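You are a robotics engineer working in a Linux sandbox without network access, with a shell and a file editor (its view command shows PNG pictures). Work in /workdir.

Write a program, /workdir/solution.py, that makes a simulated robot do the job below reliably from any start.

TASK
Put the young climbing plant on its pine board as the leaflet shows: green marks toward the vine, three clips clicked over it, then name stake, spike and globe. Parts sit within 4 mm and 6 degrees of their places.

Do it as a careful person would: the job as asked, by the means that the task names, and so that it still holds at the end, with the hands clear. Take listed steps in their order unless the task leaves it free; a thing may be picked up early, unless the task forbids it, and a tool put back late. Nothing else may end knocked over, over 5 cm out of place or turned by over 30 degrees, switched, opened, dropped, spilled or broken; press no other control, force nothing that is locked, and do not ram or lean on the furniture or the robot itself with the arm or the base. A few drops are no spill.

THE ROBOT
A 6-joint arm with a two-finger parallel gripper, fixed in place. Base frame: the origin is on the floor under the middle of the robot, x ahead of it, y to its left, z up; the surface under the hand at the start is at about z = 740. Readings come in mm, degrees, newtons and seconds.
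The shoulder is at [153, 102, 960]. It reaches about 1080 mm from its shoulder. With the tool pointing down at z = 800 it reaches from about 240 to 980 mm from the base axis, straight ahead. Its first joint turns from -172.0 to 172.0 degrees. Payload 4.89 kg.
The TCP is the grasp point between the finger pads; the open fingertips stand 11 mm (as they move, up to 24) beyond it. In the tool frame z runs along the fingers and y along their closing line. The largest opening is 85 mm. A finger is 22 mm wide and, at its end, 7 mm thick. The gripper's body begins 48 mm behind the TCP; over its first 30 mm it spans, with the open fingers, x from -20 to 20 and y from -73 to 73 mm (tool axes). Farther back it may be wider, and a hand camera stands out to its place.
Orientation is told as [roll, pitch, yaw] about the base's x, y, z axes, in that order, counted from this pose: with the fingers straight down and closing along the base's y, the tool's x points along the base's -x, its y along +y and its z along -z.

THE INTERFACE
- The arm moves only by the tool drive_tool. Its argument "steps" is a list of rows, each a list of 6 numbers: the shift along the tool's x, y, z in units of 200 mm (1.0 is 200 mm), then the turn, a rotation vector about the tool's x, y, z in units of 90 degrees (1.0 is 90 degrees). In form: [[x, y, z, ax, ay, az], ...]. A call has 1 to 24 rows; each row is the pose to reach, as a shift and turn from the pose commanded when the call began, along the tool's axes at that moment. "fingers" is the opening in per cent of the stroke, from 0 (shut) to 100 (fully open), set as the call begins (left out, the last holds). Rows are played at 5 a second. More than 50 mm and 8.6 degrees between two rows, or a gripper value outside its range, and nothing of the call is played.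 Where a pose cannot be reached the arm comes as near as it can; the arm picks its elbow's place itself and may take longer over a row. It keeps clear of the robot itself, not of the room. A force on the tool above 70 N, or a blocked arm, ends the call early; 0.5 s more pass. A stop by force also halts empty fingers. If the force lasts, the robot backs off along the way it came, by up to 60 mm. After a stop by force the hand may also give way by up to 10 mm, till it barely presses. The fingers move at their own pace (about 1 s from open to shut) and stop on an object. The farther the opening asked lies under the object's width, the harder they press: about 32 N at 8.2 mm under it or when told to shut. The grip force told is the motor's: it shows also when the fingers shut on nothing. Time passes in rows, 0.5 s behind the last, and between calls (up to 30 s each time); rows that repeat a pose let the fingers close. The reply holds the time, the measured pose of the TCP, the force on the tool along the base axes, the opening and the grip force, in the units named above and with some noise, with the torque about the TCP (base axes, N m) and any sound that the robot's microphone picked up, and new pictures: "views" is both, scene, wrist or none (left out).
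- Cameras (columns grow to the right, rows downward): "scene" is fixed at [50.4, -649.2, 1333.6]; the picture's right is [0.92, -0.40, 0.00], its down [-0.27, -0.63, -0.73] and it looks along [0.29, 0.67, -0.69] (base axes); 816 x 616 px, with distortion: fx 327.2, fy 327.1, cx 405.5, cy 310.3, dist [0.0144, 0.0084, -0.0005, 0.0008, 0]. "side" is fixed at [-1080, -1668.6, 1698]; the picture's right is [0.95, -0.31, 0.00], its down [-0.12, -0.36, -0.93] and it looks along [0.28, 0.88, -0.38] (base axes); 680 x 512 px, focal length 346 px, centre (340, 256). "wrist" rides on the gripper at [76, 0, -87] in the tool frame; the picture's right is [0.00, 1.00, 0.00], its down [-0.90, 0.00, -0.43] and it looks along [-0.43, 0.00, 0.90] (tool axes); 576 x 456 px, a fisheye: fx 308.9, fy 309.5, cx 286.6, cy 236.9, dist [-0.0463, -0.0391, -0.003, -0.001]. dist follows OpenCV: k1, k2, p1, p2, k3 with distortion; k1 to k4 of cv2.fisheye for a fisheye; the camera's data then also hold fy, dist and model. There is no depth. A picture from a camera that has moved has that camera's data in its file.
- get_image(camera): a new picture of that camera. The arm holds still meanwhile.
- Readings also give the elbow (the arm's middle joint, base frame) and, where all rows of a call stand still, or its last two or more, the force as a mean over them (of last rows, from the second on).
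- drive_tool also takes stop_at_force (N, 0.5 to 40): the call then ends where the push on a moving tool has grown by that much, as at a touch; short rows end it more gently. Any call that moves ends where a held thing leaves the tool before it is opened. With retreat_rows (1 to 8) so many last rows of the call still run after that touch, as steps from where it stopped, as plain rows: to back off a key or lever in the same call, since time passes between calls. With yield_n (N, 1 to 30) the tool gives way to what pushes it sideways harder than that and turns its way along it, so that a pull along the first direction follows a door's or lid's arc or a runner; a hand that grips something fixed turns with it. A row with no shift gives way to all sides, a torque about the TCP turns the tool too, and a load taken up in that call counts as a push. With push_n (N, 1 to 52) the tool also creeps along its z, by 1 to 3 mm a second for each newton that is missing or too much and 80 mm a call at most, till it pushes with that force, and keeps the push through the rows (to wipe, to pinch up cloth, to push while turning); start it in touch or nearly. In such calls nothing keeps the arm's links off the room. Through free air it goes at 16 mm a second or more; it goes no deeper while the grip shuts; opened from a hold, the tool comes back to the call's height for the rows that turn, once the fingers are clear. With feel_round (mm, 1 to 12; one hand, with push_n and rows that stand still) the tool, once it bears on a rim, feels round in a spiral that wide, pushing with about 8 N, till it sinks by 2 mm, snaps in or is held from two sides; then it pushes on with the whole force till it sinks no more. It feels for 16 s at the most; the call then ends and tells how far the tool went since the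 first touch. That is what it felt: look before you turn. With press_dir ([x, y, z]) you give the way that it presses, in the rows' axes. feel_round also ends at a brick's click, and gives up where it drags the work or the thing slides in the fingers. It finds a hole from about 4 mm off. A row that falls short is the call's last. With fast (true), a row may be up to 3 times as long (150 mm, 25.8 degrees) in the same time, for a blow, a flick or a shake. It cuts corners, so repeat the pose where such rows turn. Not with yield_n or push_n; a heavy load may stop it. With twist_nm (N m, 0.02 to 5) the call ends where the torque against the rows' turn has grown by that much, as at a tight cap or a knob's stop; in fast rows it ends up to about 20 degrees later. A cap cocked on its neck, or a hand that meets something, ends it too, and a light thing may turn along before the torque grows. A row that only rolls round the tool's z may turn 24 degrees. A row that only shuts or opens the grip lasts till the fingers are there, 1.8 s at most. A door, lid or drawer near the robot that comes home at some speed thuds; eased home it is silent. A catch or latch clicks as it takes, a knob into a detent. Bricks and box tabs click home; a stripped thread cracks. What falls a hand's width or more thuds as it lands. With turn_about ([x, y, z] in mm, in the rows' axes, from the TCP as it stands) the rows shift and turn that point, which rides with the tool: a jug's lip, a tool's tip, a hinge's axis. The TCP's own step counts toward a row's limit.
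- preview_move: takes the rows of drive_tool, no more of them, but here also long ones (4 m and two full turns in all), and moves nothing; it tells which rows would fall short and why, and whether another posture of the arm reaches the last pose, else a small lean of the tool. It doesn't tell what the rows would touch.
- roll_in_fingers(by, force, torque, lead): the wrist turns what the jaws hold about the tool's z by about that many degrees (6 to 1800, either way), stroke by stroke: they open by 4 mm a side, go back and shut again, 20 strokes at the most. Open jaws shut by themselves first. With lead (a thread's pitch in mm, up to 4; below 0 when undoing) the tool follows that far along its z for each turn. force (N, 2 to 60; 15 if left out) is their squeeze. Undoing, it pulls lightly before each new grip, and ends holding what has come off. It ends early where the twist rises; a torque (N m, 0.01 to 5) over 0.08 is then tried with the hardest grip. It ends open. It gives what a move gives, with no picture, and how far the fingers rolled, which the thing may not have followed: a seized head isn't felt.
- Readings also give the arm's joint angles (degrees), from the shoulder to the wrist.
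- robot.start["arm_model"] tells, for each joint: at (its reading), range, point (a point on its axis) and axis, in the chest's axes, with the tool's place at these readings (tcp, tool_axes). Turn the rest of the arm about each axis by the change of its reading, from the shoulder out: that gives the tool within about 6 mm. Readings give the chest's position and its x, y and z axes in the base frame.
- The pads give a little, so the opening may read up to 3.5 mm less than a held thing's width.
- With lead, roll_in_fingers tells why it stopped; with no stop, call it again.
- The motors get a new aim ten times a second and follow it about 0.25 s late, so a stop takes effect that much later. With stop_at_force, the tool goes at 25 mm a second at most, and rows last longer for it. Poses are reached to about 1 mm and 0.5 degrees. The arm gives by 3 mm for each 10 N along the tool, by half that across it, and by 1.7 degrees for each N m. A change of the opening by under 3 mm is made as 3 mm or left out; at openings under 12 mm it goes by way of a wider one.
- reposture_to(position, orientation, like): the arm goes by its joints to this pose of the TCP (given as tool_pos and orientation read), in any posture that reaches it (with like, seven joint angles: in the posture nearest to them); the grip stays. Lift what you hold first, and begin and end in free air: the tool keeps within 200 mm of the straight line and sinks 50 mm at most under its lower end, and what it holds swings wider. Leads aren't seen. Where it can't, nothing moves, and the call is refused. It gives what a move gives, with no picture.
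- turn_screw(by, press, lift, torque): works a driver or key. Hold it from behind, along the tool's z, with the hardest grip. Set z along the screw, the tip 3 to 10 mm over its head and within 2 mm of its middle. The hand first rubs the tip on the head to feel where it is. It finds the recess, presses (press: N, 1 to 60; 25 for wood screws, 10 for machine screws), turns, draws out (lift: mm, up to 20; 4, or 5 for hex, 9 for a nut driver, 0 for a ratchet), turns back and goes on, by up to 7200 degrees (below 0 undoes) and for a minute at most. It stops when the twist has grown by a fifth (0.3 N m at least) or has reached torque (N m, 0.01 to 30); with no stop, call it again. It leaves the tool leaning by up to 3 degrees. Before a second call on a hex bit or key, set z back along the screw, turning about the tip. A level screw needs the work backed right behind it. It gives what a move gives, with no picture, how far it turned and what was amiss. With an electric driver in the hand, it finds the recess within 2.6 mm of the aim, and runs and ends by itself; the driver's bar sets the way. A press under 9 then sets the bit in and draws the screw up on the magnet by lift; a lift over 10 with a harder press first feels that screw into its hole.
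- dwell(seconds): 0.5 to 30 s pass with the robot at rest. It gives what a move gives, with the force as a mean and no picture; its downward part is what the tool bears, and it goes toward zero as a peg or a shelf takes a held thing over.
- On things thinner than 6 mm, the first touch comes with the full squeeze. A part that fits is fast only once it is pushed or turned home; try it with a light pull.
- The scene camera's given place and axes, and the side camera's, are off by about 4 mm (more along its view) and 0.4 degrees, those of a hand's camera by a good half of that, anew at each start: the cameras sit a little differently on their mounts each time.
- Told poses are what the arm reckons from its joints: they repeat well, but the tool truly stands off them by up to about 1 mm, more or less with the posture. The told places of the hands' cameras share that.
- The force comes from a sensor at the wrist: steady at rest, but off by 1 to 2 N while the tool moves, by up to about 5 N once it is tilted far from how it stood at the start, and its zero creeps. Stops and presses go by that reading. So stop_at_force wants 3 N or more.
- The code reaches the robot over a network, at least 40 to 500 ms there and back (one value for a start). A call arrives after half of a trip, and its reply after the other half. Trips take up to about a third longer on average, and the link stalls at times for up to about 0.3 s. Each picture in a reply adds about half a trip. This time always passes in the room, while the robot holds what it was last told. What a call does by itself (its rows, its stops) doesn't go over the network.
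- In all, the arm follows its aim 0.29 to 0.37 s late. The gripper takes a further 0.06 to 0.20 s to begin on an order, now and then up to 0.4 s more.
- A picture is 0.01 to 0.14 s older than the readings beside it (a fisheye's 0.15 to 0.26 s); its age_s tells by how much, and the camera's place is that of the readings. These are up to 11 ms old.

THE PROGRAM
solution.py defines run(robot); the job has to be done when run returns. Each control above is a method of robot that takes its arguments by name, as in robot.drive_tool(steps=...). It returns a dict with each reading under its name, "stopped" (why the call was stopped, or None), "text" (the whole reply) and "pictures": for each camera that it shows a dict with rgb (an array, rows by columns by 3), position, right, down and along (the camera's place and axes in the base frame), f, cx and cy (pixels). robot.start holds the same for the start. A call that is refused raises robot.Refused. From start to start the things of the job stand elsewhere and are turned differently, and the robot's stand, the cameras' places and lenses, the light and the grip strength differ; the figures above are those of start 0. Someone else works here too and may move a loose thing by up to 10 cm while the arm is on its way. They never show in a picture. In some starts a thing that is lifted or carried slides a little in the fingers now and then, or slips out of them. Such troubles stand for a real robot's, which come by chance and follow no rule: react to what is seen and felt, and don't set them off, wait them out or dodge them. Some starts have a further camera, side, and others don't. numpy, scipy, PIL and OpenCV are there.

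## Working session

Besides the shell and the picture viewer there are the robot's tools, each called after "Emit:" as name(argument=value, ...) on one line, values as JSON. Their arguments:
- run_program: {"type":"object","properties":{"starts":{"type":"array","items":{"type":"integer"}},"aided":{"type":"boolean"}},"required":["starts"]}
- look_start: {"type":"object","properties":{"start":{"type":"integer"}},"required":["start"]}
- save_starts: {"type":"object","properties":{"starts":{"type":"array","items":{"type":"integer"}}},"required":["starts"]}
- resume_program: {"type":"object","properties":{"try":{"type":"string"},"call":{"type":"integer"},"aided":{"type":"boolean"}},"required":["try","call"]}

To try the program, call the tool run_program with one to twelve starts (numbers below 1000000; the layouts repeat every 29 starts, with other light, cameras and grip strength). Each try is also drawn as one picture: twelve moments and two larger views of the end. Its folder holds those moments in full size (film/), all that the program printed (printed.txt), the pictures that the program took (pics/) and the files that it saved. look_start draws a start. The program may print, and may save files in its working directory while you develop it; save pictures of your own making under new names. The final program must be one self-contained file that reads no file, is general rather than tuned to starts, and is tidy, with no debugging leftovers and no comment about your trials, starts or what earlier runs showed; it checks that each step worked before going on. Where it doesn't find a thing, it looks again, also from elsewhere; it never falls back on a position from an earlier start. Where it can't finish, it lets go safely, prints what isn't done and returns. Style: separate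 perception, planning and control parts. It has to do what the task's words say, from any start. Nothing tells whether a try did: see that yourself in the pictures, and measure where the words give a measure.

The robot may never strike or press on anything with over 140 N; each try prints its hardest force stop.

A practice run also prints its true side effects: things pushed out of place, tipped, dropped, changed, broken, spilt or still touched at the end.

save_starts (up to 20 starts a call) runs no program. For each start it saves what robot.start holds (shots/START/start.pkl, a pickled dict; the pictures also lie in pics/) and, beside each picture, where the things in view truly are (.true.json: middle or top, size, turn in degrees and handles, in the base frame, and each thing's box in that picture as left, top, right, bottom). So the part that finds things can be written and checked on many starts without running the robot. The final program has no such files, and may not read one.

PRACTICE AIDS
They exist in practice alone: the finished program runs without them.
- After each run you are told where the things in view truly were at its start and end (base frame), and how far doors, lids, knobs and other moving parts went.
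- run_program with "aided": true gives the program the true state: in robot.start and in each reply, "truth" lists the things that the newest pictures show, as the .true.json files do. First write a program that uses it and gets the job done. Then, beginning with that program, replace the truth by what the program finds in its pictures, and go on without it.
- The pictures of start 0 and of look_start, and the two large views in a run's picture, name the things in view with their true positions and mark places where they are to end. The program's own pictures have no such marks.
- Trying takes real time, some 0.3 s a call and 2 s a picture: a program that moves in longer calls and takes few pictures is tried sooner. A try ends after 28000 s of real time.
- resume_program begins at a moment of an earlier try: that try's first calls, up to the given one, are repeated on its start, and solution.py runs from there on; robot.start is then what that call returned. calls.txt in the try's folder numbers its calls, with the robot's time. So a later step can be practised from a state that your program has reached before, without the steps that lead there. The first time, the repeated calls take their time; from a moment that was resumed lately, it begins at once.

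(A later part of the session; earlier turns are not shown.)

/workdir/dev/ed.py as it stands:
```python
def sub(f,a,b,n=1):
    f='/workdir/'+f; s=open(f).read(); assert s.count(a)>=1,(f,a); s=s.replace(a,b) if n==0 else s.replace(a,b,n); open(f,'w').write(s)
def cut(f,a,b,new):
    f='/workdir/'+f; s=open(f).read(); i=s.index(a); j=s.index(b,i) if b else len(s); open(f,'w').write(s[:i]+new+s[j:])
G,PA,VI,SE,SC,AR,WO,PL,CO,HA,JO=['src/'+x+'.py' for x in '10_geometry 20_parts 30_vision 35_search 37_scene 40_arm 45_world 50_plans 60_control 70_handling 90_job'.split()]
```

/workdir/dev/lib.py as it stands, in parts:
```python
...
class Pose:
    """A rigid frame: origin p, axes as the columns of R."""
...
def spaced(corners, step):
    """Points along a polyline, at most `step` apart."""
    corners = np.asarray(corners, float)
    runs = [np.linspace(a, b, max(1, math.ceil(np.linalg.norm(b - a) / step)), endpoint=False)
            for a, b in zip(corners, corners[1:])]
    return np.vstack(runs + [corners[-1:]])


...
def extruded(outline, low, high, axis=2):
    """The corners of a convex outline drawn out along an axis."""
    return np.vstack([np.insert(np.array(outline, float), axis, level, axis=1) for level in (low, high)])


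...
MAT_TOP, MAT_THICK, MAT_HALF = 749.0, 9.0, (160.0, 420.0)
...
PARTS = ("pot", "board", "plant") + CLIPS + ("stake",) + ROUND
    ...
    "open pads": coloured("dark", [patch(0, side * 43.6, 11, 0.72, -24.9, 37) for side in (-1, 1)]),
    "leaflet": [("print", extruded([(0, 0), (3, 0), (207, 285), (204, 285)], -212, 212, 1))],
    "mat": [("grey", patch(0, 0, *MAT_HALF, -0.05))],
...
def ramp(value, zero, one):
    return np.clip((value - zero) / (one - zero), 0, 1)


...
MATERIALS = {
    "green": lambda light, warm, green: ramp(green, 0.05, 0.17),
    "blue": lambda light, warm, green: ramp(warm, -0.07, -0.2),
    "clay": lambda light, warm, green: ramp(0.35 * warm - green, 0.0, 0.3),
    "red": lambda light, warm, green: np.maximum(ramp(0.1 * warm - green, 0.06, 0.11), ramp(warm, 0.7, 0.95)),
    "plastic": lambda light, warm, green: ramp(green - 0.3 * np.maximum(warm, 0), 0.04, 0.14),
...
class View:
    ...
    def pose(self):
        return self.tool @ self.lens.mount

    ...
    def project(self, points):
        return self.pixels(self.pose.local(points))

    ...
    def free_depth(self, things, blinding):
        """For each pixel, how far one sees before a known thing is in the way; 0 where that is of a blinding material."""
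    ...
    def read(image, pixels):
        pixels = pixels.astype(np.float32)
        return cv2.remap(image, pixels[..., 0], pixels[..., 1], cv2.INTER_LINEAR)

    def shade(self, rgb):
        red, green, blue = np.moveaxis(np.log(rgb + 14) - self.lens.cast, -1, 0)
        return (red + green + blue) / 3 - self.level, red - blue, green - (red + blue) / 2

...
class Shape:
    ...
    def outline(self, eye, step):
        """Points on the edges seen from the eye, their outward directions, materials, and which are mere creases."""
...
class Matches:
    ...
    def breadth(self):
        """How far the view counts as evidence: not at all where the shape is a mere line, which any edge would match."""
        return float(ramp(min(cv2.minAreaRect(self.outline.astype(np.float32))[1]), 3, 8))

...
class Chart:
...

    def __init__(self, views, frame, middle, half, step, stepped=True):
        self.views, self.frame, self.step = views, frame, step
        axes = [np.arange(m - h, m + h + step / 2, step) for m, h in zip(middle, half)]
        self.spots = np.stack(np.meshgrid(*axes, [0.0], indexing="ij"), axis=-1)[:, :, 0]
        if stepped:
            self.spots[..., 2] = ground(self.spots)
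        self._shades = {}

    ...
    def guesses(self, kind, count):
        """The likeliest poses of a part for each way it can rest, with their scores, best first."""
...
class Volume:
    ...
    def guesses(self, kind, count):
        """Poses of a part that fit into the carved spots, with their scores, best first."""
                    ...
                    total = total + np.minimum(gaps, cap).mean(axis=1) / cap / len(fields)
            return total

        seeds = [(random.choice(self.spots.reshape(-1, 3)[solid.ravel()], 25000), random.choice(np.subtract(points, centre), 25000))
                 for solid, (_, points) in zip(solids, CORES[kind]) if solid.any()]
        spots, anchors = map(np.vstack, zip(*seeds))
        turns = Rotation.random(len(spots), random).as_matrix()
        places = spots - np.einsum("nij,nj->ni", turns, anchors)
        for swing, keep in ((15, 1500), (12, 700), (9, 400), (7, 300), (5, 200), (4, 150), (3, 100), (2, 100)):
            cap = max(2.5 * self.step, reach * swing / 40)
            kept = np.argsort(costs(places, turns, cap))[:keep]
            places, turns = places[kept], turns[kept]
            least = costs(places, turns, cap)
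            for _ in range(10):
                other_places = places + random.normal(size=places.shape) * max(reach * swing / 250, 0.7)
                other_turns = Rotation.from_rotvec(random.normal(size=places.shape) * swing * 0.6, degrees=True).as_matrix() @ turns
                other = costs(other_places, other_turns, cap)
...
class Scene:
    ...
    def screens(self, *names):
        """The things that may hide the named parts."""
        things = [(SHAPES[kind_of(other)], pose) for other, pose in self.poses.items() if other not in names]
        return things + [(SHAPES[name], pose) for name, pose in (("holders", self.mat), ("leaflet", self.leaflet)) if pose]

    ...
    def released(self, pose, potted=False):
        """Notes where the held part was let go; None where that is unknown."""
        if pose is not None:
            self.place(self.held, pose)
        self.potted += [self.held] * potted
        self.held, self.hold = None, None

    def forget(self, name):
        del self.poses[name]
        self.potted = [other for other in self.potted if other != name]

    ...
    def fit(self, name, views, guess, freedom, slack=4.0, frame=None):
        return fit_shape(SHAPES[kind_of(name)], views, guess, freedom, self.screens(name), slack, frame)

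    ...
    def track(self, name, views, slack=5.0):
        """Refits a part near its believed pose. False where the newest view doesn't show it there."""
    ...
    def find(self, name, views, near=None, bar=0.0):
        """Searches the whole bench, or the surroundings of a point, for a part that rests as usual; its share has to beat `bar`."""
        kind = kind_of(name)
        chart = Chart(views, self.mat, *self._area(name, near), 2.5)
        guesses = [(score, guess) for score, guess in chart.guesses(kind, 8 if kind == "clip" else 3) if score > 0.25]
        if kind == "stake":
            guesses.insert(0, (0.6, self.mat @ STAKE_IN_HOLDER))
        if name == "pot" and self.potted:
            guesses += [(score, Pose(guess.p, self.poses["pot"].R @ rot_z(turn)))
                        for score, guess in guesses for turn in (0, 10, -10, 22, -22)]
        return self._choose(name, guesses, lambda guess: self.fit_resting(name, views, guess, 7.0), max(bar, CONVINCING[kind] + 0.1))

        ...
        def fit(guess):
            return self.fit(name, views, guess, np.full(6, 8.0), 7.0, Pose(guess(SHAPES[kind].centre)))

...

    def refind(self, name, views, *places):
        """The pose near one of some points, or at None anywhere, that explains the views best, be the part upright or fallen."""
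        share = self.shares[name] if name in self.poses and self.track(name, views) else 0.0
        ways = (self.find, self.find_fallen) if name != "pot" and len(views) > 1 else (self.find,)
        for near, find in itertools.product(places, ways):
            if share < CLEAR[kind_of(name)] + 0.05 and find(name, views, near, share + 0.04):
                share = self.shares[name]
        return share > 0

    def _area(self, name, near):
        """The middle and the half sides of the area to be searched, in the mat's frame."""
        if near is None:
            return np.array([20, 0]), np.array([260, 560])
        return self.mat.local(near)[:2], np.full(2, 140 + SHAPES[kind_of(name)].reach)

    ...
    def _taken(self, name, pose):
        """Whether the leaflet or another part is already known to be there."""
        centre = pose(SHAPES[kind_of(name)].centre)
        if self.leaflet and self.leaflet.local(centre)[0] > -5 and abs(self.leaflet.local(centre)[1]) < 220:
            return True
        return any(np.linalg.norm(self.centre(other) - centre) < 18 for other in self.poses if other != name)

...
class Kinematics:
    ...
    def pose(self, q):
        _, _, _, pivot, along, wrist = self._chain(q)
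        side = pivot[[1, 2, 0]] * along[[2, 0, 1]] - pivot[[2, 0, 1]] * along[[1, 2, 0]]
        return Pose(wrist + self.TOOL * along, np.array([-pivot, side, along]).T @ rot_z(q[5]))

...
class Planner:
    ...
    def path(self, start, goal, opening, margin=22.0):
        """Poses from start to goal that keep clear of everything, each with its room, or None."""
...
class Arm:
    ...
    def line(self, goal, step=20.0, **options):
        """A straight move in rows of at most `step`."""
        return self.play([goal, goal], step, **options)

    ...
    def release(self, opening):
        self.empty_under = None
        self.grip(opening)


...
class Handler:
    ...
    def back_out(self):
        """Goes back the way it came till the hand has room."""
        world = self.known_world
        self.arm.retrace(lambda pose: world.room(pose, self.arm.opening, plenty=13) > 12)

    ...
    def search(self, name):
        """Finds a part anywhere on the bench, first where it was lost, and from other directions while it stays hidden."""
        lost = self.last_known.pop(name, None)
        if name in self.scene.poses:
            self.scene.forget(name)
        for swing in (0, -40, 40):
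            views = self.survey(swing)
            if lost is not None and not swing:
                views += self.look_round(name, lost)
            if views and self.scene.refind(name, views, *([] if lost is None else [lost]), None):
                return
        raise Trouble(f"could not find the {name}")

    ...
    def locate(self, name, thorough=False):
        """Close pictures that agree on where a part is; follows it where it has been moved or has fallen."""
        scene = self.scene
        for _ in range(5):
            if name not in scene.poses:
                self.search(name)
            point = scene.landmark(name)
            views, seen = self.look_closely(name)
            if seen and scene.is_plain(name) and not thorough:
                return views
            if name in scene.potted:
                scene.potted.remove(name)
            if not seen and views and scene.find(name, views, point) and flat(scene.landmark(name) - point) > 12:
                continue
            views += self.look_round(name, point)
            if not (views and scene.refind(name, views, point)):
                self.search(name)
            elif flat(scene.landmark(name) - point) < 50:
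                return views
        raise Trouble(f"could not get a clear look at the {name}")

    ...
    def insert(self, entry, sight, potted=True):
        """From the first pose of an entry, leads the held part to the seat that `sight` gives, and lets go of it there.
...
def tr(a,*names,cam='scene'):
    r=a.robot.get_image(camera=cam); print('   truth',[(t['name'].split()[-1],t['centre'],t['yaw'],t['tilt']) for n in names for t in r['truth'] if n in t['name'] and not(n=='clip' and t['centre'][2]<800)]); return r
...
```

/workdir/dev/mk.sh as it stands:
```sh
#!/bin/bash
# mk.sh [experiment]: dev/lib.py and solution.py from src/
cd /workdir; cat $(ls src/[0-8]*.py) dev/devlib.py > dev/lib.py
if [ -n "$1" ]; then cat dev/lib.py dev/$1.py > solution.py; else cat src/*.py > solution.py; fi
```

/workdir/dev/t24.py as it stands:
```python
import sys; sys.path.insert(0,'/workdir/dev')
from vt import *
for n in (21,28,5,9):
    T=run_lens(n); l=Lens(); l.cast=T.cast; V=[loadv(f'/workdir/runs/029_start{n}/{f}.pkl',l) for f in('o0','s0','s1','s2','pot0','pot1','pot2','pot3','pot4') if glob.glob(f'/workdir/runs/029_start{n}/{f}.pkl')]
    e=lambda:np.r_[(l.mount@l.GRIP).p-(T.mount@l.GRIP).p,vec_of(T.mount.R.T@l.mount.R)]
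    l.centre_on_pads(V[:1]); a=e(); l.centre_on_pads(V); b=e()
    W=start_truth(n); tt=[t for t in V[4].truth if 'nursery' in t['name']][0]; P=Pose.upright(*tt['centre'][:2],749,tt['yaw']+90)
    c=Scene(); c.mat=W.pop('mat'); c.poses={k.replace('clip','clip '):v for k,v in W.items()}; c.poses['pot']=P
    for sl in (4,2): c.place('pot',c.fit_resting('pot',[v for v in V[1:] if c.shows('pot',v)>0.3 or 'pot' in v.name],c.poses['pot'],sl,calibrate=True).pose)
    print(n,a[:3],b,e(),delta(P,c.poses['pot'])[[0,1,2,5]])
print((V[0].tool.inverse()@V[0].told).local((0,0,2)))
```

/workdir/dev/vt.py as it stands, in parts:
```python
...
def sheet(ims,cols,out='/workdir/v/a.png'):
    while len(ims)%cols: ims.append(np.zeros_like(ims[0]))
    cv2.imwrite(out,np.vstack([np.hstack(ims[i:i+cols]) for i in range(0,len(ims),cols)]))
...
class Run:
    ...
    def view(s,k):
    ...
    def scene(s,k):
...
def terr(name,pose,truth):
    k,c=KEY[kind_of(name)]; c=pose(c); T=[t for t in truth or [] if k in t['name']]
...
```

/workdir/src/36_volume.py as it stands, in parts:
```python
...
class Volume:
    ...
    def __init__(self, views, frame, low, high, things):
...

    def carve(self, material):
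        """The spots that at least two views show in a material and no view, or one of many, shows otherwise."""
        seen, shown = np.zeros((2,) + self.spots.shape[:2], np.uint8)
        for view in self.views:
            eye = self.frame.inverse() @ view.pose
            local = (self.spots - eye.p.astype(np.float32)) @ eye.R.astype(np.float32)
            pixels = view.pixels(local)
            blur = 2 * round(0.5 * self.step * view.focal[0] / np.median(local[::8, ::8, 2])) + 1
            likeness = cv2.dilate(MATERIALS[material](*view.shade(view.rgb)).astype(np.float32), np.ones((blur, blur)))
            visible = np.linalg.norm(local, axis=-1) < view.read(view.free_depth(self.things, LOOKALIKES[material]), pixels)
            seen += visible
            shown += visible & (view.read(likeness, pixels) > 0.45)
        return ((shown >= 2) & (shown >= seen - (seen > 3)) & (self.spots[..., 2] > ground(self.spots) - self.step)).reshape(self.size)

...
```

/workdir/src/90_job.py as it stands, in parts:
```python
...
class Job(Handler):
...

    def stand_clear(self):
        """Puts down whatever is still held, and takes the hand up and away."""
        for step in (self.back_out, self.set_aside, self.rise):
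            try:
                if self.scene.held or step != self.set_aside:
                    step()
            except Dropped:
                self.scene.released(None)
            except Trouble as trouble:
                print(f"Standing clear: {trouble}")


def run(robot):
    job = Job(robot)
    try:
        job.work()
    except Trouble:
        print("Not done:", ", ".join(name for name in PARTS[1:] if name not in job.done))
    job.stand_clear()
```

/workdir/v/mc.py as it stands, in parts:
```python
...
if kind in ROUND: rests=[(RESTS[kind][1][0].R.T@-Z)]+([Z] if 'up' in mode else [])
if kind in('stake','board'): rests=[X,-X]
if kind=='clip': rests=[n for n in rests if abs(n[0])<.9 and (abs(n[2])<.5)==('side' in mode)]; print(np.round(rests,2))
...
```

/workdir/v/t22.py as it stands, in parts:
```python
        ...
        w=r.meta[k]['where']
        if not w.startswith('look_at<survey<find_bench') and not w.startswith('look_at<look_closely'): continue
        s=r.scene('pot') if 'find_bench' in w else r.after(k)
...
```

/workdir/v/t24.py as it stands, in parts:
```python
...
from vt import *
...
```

```bash
cd /workdir; cat > v/t25.py <<'E'
import sys; sys.path.insert(0,'/workdir/dev')
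from vt import *
ims=[[],[]]
for run,keys in (('054_start24',(401,403,405,407)),('054_start21',(428,430,432))):
  r=Run(run)
  for k in keys:
    v=r.view(k); tr=[t for kk in keys for t in r.meta[kk]['truth'] if 'name' in t['name']][0]
    c=v.project(np.array([tr['centre']],float))[0]; z=2.2
    A=np.array([[z,0,110-z*c[0]],[0,z,110-z*c[1]]]); ims[0].append(cv2.warpAffine(np.ascontiguousarray(v.raw[:,:,::-1]),A,(220,220),flags=cv2.INTER_CUBIC))
    m=(MATERIALS['pale'](*v.shade(v.rgb))*255).astype(np.uint8); ims[1].append(cv2.warpAffine(np.dstack([m]*3),A,(220,220)))
sheet(ims[0]+ims[1],7)
E
python3 v/t25.py
```

```text
(no output)
```

View /workdir/v/a.png

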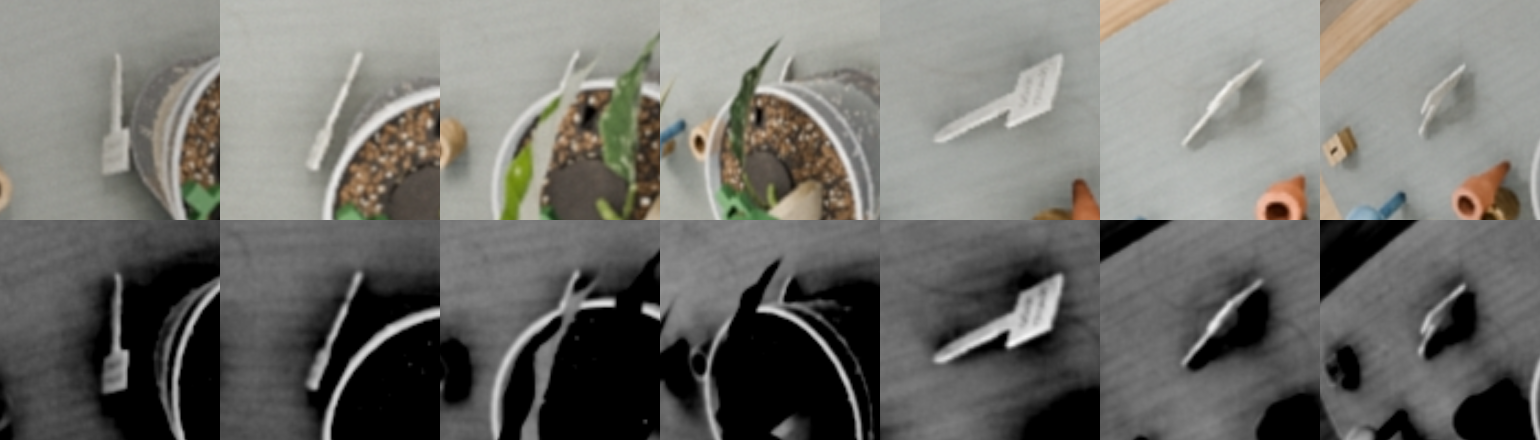

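```bash
cd /workdir/dev; cat > /tmp/e.py <<'E'
from ed import *
VO='src/36_volume.py'
sub(SE,'''    def __init__(self, views, frame, middle, half, step, stepped=True):
        self.views, self.frame, self.step = views, frame, step
''','''    def __init__(self, views, frame, middle, half, step, things=(), stepped=True):
        self.views, self.frame, self.step = views, frame, step
        self.depths = [view.free_depth(things, ()) for view in views]
''')
sub(SE,'''            for view in self.views:
                local = view.pose.local(points)
                pixels = view.pixels(local)
                weight = (view.read(view.open_area, pixels) > 0.9) * (300 / np.linalg.norm(local, axis=-1)) ** 3
''','''            for view, depth in zip(self.views, self.depths):
                local = view.pose.local(points)
                pixels, far = view.pixels(local), np.linalg.norm(local, axis=-1)
                weight = (view.read(view.open_area, pixels) > 0.9) * (far < view.read(depth, pixels) + 25) * (300 / far) ** 3
''')
sub(SC,'''*self._area(name, near), 2.5)''','''*self._area(name, near), 2.5, self.screens(name))''')
sub(SC,'''8 if kind == "clip" else 3)''','''8 if kind in ("clip", "stake") else 3)''')
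sub(VO,'''            blur = 2 * round(0.5 * self.step * view.focal[0] / np.median(local[::8, ::8, 2])) + 1
            likeness = cv2.dilate(MATERIALS[material](*view.shade(view.rgb)).astype(np.float32), np.ones((blur, blur)))
''','''            scale = view.focal[0] / np.median(np.linalg.norm(local[::8, ::8], axis=-1))
            fine, broad = (np.ones((2 * round(0.5 * size * scale) + 1,) * 2) for size in (self.step, 90))
            likeness = MATERIALS[material](*view.shade(view.rgb)).astype(np.float32)
            background = cv2.morphologyEx(cv2.blur(likeness, (7, 7)), cv2.MORPH_OPEN, broad)
            likeness = cv2.dilate((likeness - background) / (1.01 - background), fine)
''')
E
PYTHONPATH=. python3 /tmp/e.py; cd ..; dev/mk.sh; python3 v/t24.py; cat > v/t26.py <<'E'
# regression of the first survey
import sys; sys.path.insert(0,'/workdir/dev')
from vt import *
for d in sorted(sum((glob.glob(f'/workdir/runs/{p}_*') for p in sys.argv[1:]),[])):
    r=Run(d.split('/')[-1]); keys=[k for k in r.keys if r.meta[k]['where'].startswith('look_at<survey<find_bench')][:4]
    views=[r.view(k) for k in keys]; s=r.scene('pot'); s.poses={}; tr=[t for v in views for t in v.truth]; out=[]
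    for name in PARTS:
        ok=s.find(name,views); e=ok and np.linalg.norm(terr(name,s.poses[name],tr))
        if not ok or e>8: out.append(f'{name}:{e if not ok else round(e)}')
    print(d[-11:],*out,end='; ',flush=True)
E
python3 v/t26.py 052 053 054
```

```text
054_start21 stake find all (0.67, array([335.74, 105.47,  -4.42]), array([-0.25, -0.96,  0.16])) 3.0s
054_start21 stake find near (0.95, array([-0.62,  0.68,  0.19]), array([ 0.  , -0.95,  0.3 ])) 2.0s
054_start21 stake find_fallen all False 3.1s
054_start21 stake find_fallen near False 2.7s
054_start21 stake find all False 3.3s
054_start21 stake find near (0.97, array([-0.69,  0.74,  0.17]), array([-0.  , -0.95,  0.3 ])) 1.4s
054_start21 stake find_fallen all False 4.0s
054_start21 stake find_fallen near False 4.7s
054_start24 stake find all False 2.2s
054_start24 stake find near False 1.2s
054_start24 stake find_fallen all False 3.6s
054_start24 stake find_fallen near (0.92, array([-1.61,  2.38,  5.59]), array([-0.02,  0.95,  0.31])) 2.8s
054_start21 spike find all False 3.3s
054_start21 spike find near False 1.6s
054_start21 spike find_fallen all False 3.4s
054_start21 spike find_fallen near (0.9, array([-0.5 , -0.08, -3.56]), array([ 0.  , -0.01,  1.  ])) 3.5s
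054_start21 spike find all False 4.8s
054_start21 spike find near False 2.9s
054_start21 spike find_fallen all False 5.3s
054_start21 spike find_fallen near (0.88, array([-0.21,  0.14, -3.76]), array([ 0., -0.,  1.])) 4.7s
/052_start1; 052_start10 clip 3:False spike:False; 052_start11; 052_start12 stake:720; /052_start3; /052_start4 clip 3:False; /052_start7; /052_start9; 053_start13; 053_start14 stake:False; 053_start15 stake:False; 053_start16 stake:False; 053_start17; 053_start18; 053_start19; 053_start20; 054_start21 clip 2:12 stake:False; 054_start22; 054_start23; 054_start24 stake:10; 
```

```bash
cd /workdir; for r in 052_start10 052_start12 052_start4 053_start14 053_start15 053_start16 054_start21; do echo $r; grep find_bench runs/$r/printed.txt | grep -E " NO |stake" | cut -c1-100; done; cat > v/t27.py <<'E'
import sys; sys.path.insert(0,'/workdir/dev')
from vt import *
import lib
def dbg(run,name,keys=None,near=None,fallen=False):
    r=Run(run); first=keys is None; keys=keys or [k for k in r.keys if r.meta[k]['where'].startswith('look_at<survey<find_bench')][:4]
    views=[r.view(k) for k in keys]; s=r.scene('pot' if first else keys[0]); s.poses.pop(name,None); tr=[t for v in views for t in v.truth]
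    old=s._choose
    def ch(name,guesses,fit,bar,enough=1.5):
        for sc,g in guesses[:20]:
            f=fit(g); print(f'{sc:.2f}',terr(name,g,tr).round(0),g.R[2].round(1),'->',terr(name,f.pose,tr).round(0),f'{f.share:.2f}',f.count,f.shares,f.counts,s._taken(name,g))
    s._choose=ch; (s.find_fallen if fallen else s.find)(name,views,near)
if __name__=='__main__': eval(sys.argv[1])
E
python3 v/t27.py "dbg('053_start14','stake'),dbg('054_start21','stake',[428,430,432,434])" | cut -c1-150
```

```text
052_start10
[13 26s] find clip 3 NO 0.81/69  find_bench
[13 26s] find stake ok 0.97/53 e[-3.  -2.6 -0.8] y-1.4 t2/3 find_bench
[13 26s] find spike NO 0.41/39  find_bench
[21 54s] find spike NO 0.7/36  search<find_bench
[21 54s] FALLEN spike NO 0.94/36  search<find_bench
052_start12
[11 20s] find stake ok 0.58/14 e[-3.6 -0.5  0.2] y-0.8 t2/3 find_bench
052_start4
[11 19s] find clip 3 NO 0.95/65  find_bench
[11 19s] find stake ok 0.98/54 e[ 0.2 -2.9 -0.1] y-1.2 t3/3 find_bench
053_start14
[11 18s] find stake ok 0.87/13 e[-0.9  0.2  0. ] y-1.3 t2/3 find_bench
053_start15
[11 18s] find stake ok 1.0/23 e[-0.2 -1.   0.1] y-1.7 t2/3 find_bench
053_start16
[11 18s] find stake ok 0.8/13 e[-2.  -0.2 -0.3] y-1.7 t2/3 find_bench
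054_start21
[11 17s] find stake ok 1.0/43 e[-2.2  0.   0.2] y-1.8 t2/3 find_bench
0.60 [ 0. -1.  0.] [-0.  0.  1.] -> [-1.  0.  0.] 0.96 5 [1.   0.92 0.88 0.87] [20 39 36 13] False
0.50 [336.  14. -56.] [-1. -0. -0.] -> [332.  -9. -48.] 0.36 146 [0.35 0.51 0.35 0.27] [47 26 39 34] False
0.49 [334.  54. -56.] [-1. -0. -0.] -> [331.  59. -56.] 0.42 172 [0.43 0.43 0.37 0.49] [47 47 43 35] False
0.46 [359. -68. -56.] [-1.  0.  0.] -> [364. -66. -56.] 0.34 128 [0.28 0.36 0.46 0.31] [47 11 37 33] False
0.46 [334.  37. -56.] [-1. -0. -0.] -> [334.  41. -56.] 0.36 162 [0.28 0.43 0.34 0.41] [48 38 41 35] False
0.46 [356. -21. -56.] [-1. -0.  0.] -> [367. -32. -56.] 0.28 128 [0.36 0.36 0.12 0.32] [45 11 38 34] False
0.46 [339. -11. -56.] [-1. -0. -0.] -> [337. -14. -56.] 0.34 147 [0.39 0.42 0.31 0.24] [48 26 39 34] False
0.46 [-14. 729. -47.] [-1. -0.  0.] -> [-11. 724. -52.] 0.72 18 [0.57 1.   0.88 0.68] [ 3  1  4 10] False
0.45 [ 361. -118.  -56.] [-1.  0.  0.] -> [ 359. -128.  -56.] 0.41 149 [0.47 0.37 0.36 0.43] [45 35 37 32] False
0.43 [340.  93. -40.] [-0.  -1.   0.3] -> [335.  91. -40.] 0.33 131 [0.55 0.22 0.43 0.29] [46 47 29 37] False
0.42 [350. -24. -40.] [ 0.  -1.   0.3] -> [361. -24. -40.] 0.32 129 [0.51 0.26 0.15 0.26] [47  9 39 34] False
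0.41 [358.  -2. -40.] [ 0.  -1.   0.3] -> [353. -14. -40.] 0.26 130 [0.36 0.2  0.18 0.26] [46 12 40 34] False
0.40 [324. -59. -40.] [ 0.  -1.   0.3] -> [323. -65. -40.] 0.43 115 [0.39 0.44 0.47 0.49] [47 45 37 31] False
0.38 [345.  33. -40.] [-0.  -1.   0.3] -> [365.  37. -40.] 0.38 79 [0.27 0.3  0.5  0.68] [48 36 33 34] False
0.37 [332. -12. -40.] [-0.  -1.   0.3] -> [338. -14. -40.] 0.23 134 [0.31 0.16 0.15 0.26] [47 13 40 34] False
0.37 [-28. 761. -31.] [ 0.  -1.   0.3] -> [-32. 762. -31.] 0.39 93 [1.   0.29 0.45 0.31] [ 4 31 37 38] False
0.36 [298. 271. -40.] [ 0.  -1.   0.3] -> [292. 270. -40.] 0.29 159 [0.32 0.27 0.26 0.26] [49 51 38 30] False
0.60 [  88. -122.   31.] [-0.  0.  1.] -> [  93. -126.   30.] 0.13 151 [0.07 0.25 0.08 0.  ] [69 49 40  0] False
0.50 [312. 115. -25.] [-1.  0. -0.] -> [311. 128. -25.] 1.00 8 [1. 1. 0. 0.] [4 4 0 0] True
0.47 [325. 127. -25.] [-1. -0.  0.] -> [324. 128. -25.] 1.00 1 [1. 0. 0. 0.] [1 0 0 0] True
0.46 [341. 136. -25.] [-1.  0.  0.] -> [342. 143. -25.] 0.46 8 [0.46 0.   0.   0.  ] [8 0 0 0] True
0.44 [325. 145. -25.] [-1.  0.  0.] -> [328. 148. -25.] 1.00 1 [1. 0. 0. 0.] [1 0 0 0] True
0.44 [300. 134. -25.] [-1.  0. -0.] -> [292. 141. -26.] 1.00 5 [1. 1. 0. 0.] [3 2 0 0] True
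0.43 [251. 180.  -9.] [ 0.  -1.   0.3] -> [256. 192.  -9.] 0.47 23 [0.17 0.53 0.   0.  ] [15 20  0  0] True
0.43 [327. 161. -25.] [-1. -0. -0.] -> [325. 164. -25.] 0.00 0 [0. 0. 0. 0.] [0 0 0 0] True
0.43 [357. 134. -25.] [-1. -0.  0.] -> [344. 141. -25.] 0.00 0 [0. 0. 0. 0.] [0 0 0 0] False
0.42 [366. 113.  -9.] [-0.  -1.   0.3] -> [358. 122.  -9.] 0.50 32 [0.44 0.56 0.   1.  ] [24  6  0  2] False
0.42 [264. 121.  -9.] [-0.  -1.   0.3] -> [261. 125.  -9.] 0.37 110 [0.39 0.36 0.   0.  ] [57 53  0  0] True
0.41 [347. 122.  -9.] [-0.  -1.   0.3] -> [336. 105.  -4.] 0.67 36 [0.7  0.97 0.   0.43] [26  3  0  7] False
0.41 [304. 117.  -9.] [-0.  -1.   0.3] -> [320. 124.  -9.] 1.00 4 [1. 1. 0. 0.] [2 2 0 0] True
0.40 [286. 144.  -9.] [ 0.  -1.   0.3] -> [282. 145.  -9.] 0.54 23 [0.55 0.21 0.   0.  ] [23 19  0  0] True
0.39 [311. 159. -25.] [-1.  0.  0.] -> [311. 159. -25.] 0.00 0 [0. 0. 0. 0.] [0 0 0 0] True
0.39 [311. 143.  -9.] [ 0.  -1.   0.3] -> [316. 135.  -9.] 0.68 26 [0.76 0.63 0.   0.27] [14 11  0  1] True
0.38 [169. 264.  -9.] [-0.  -1.   0.3] -> [171. 267.  -8.] 0.59 65 [0.63 0.42 0.75 0.58] [25 14 12 18] True
```

```bash
cd /workdir; cat > v/t28.py <<'E'
import sys; sys.path.insert(0,'/workdir/dev')
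from vt import *
ims=[]
for run,k in (('054_start21',428),('054_start21',432),('054_start24',403)):
    r=Run(run); v=r.view(k); s=r.scene(k); im=np.ascontiguousarray(v.raw[:,:,::-1])
    for p in v.project(s.leaflet(spaced([(0,-212,0),(0,212,0),(204,212,285),(204,-212,285),(0,-212,0)],12))): cv2.circle(im,tuple(np.round(p).astype(int).tolist()),1,(0,0,255),-1)
    ims.append(im[130:])
sheet(ims,3)
E
python3 v/t28.py
```

```text
(no output)
```

View /workdir/v/a.png

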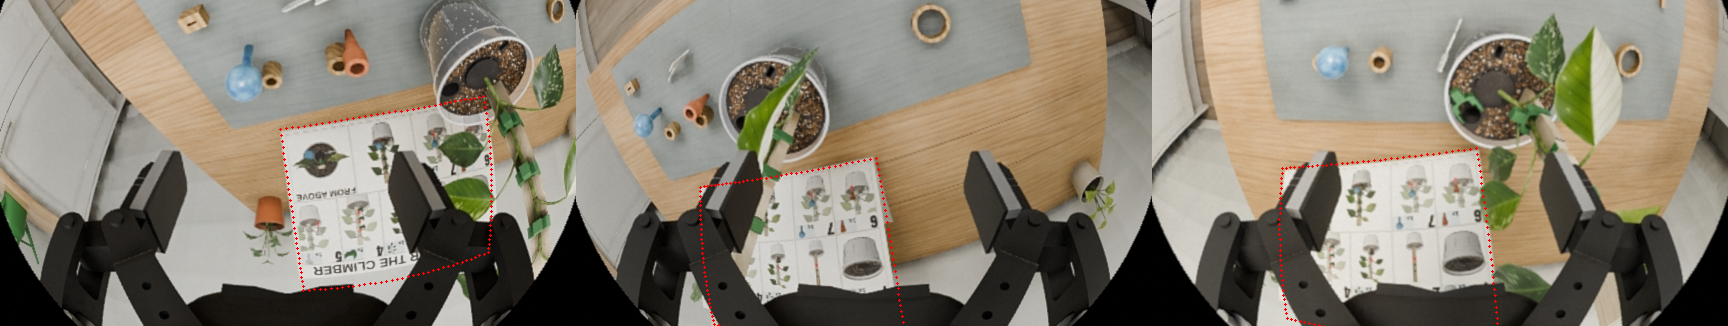

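```bash
cd /workdir/dev; cat > /tmp/e.py <<'E'
from ed import *
sub(PA,'''extruded([(0, 0), (3, 0), (207, 285), (204, 285)], -212, 212, 1)''','''extruded([(-8, 0), (3, 0), (210, 290), (204, 290)], -228, 228, 1)''')
sub(SE,'''view.free_depth(things, ())''','''view.free_depth(things, ("print",))''')
sub(SC,'''abs(self.leaflet.local(centre)[1]) < 220''','''abs(self.leaflet.local(centre)[1]) < 235''')
sub(VI,'''        """How far the view counts as evidence: not at all where the shape is a mere line, which any edge would match."""
        return float(ramp(min(cv2.minAreaRect(self.outline.astype(np.float32))[1]), 3, 8))''','''        """How far the view counts as evidence: little where the shape is a mere line, which any edge would match."""
        return max(float(ramp(min(cv2.minAreaRect(self.outline.astype(np.float32))[1]), 3, 8)), 0.25)''')
E
PYTHONPATH=. python3 /tmp/e.py; cd ..; dev/mk.sh; python3 v/t24.py | grep stake; sed -i "s/s.poses={};/s.poses={}; s.leaflet=find_leaflet(views,s.mat);/" v/t26.py; python3 v/t26.py 052 053 054
```

```text
054_start21 stake find all (0.95, array([-0.63,  0.68,  0.19]), array([ 0.  , -0.95,  0.3 ])) 2.8s
054_start21 stake find near (0.95, array([-0.62,  0.68,  0.19]), array([ 0.  , -0.95,  0.3 ])) 3.0s
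054_start21 stake find_fallen all False 4.1s
054_start21 stake find_fallen near False 4.1s
054_start21 stake find all (0.97, array([-0.69,  0.74,  0.17]), array([-0.  , -0.95,  0.3 ])) 4.0s
054_start21 stake find near (0.97, array([-0.69,  0.74,  0.17]), array([-0.  , -0.95,  0.3 ])) 2.1s
054_start21 stake find_fallen all False 5.0s
054_start21 stake find_fallen near False 5.0s
054_start24 stake find all (0.89, array([-1.37,  3.57,  0.39]), array([ 0.  , -0.96,  0.29])) 2.6s
054_start24 stake find near (0.89, array([-1.4 ,  3.56,  0.39]), array([ 0.  , -0.96,  0.29])) 1.4s
054_start24 stake find_fallen all False 4.1s
054_start24 stake find_fallen near (0.92, array([-1.62,  2.38,  5.59]), array([-0.02,  0.95,  0.31])) 4.2s
/052_start1; 052_start10 clip 3:False spike:False; 052_start11; 052_start12; /052_start3; /052_start4 clip 3:False; /052_start7; /052_start9; 053_start13; 053_start14; 053_start15; 053_start16; 053_start17; 053_start18; 053_start19; 053_start20; 054_start21 clip 2:12; 054_start22; 054_start23; 054_start24 stake:10; 
```

```bash
cd /workdir/dev; cat > /tmp/e.py <<'E'
from ed import *
sub(HA,'''        if name in self.scene.poses:
            self.scene.forget(name)
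        for swing''','''        for swing''')
sub(HA,'''self.scene.refind(name, views, *([] if lost is None else [lost]), None):''','''self.scene.refind(name, views, [None] if lost is None else [lost, None]):''')
cut(SC,'''    def refind(''','''        ways =''','''    def refind(self, name, views, places, share=0.0):
        """The pose near some places (None: anywhere) that explains the views best, upright or fallen, unless `share` is better."""
''')
sub(HA,'''            if not (views and scene.refind(name, views, point)):''','''            share = scene.shares[name] if views and scene.track(name, views) else 0.0
            if not (views and scene.refind(name, views, [point], share)):''')
cut(JO,'''    def stand_clear(''','''def run(''','''    def let_go(self):
        """Lowers the held part where it is till it bears, and opens the fingers."""
        arm = self.arm
        arm.line(Pose((*arm.aim.p[:2], MAT_TOP), arm.aim.R), 5, stop_at_force=4)
        arm.release(arm.opening + 14)
        self.scene.released(arm.pose @ self.scene.hold)
        self.back_out()

    def stand_clear(self):
        """Puts down whatever is still held, and takes the hand up and away."""
        for step, holding in ((self.back_out, False), (self.set_aside, True), (self.let_go, True), (self.rise, False)):
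            try:
                if self.scene.held or not holding:
                    step()
            except Dropped:
                self.scene.released(None)
            except Trouble as trouble:
                print(f"Standing clear: {trouble}")


''')
E
PYTHONPATH=. python3 /tmp/e.py; cd ..; dev/mk.sh; sed -i "s/if kind in('stake','board'): rests=\[X,-X\]/if kind in('stake','board'): rests=[X,-X] if 'edge' not in mode else [-RESTS['stake'][0][0].R[2]]/" v/mc.py; (python3 v/mc.py stake way 1 3 & python3 v/mc.py stake way,edge 2 3; wait) 2>&1 | tail
```

```text
7 NONE[  14. -127.]; 8 NONE[  21. -178.]; 12 NONE[ 13. -75.]; 18 NONE[  57. -128.]; stake way {'n': 32, 's': 19, 'list': 0, 'N': 4, 'o': 5}
8 r46/7(9s); 8 r234/11(10s); 13 NONE[-30. -86.]; stake way,edge {'s': 51, 'list': 0, 'o': 6, 'r': 2, 'N': 1}
```

```bash
cd /workdir; ls; wc -l src/*
```

```text
dev
pics
runs
shots
solution.py
src
start0
v
   212 src/10_geometry.py
   161 src/20_parts.py
   317 src/30_vision.py
   154 src/35_search.py
    88 src/36_volume.py
   291 src/37_scene.py
   164 src/40_arm.py
   197 src/45_world.py
   444 src/50_plans.py
   108 src/60_control.py
   311 src/70_handling.py
   240 src/90_job.py
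  2687 total
```

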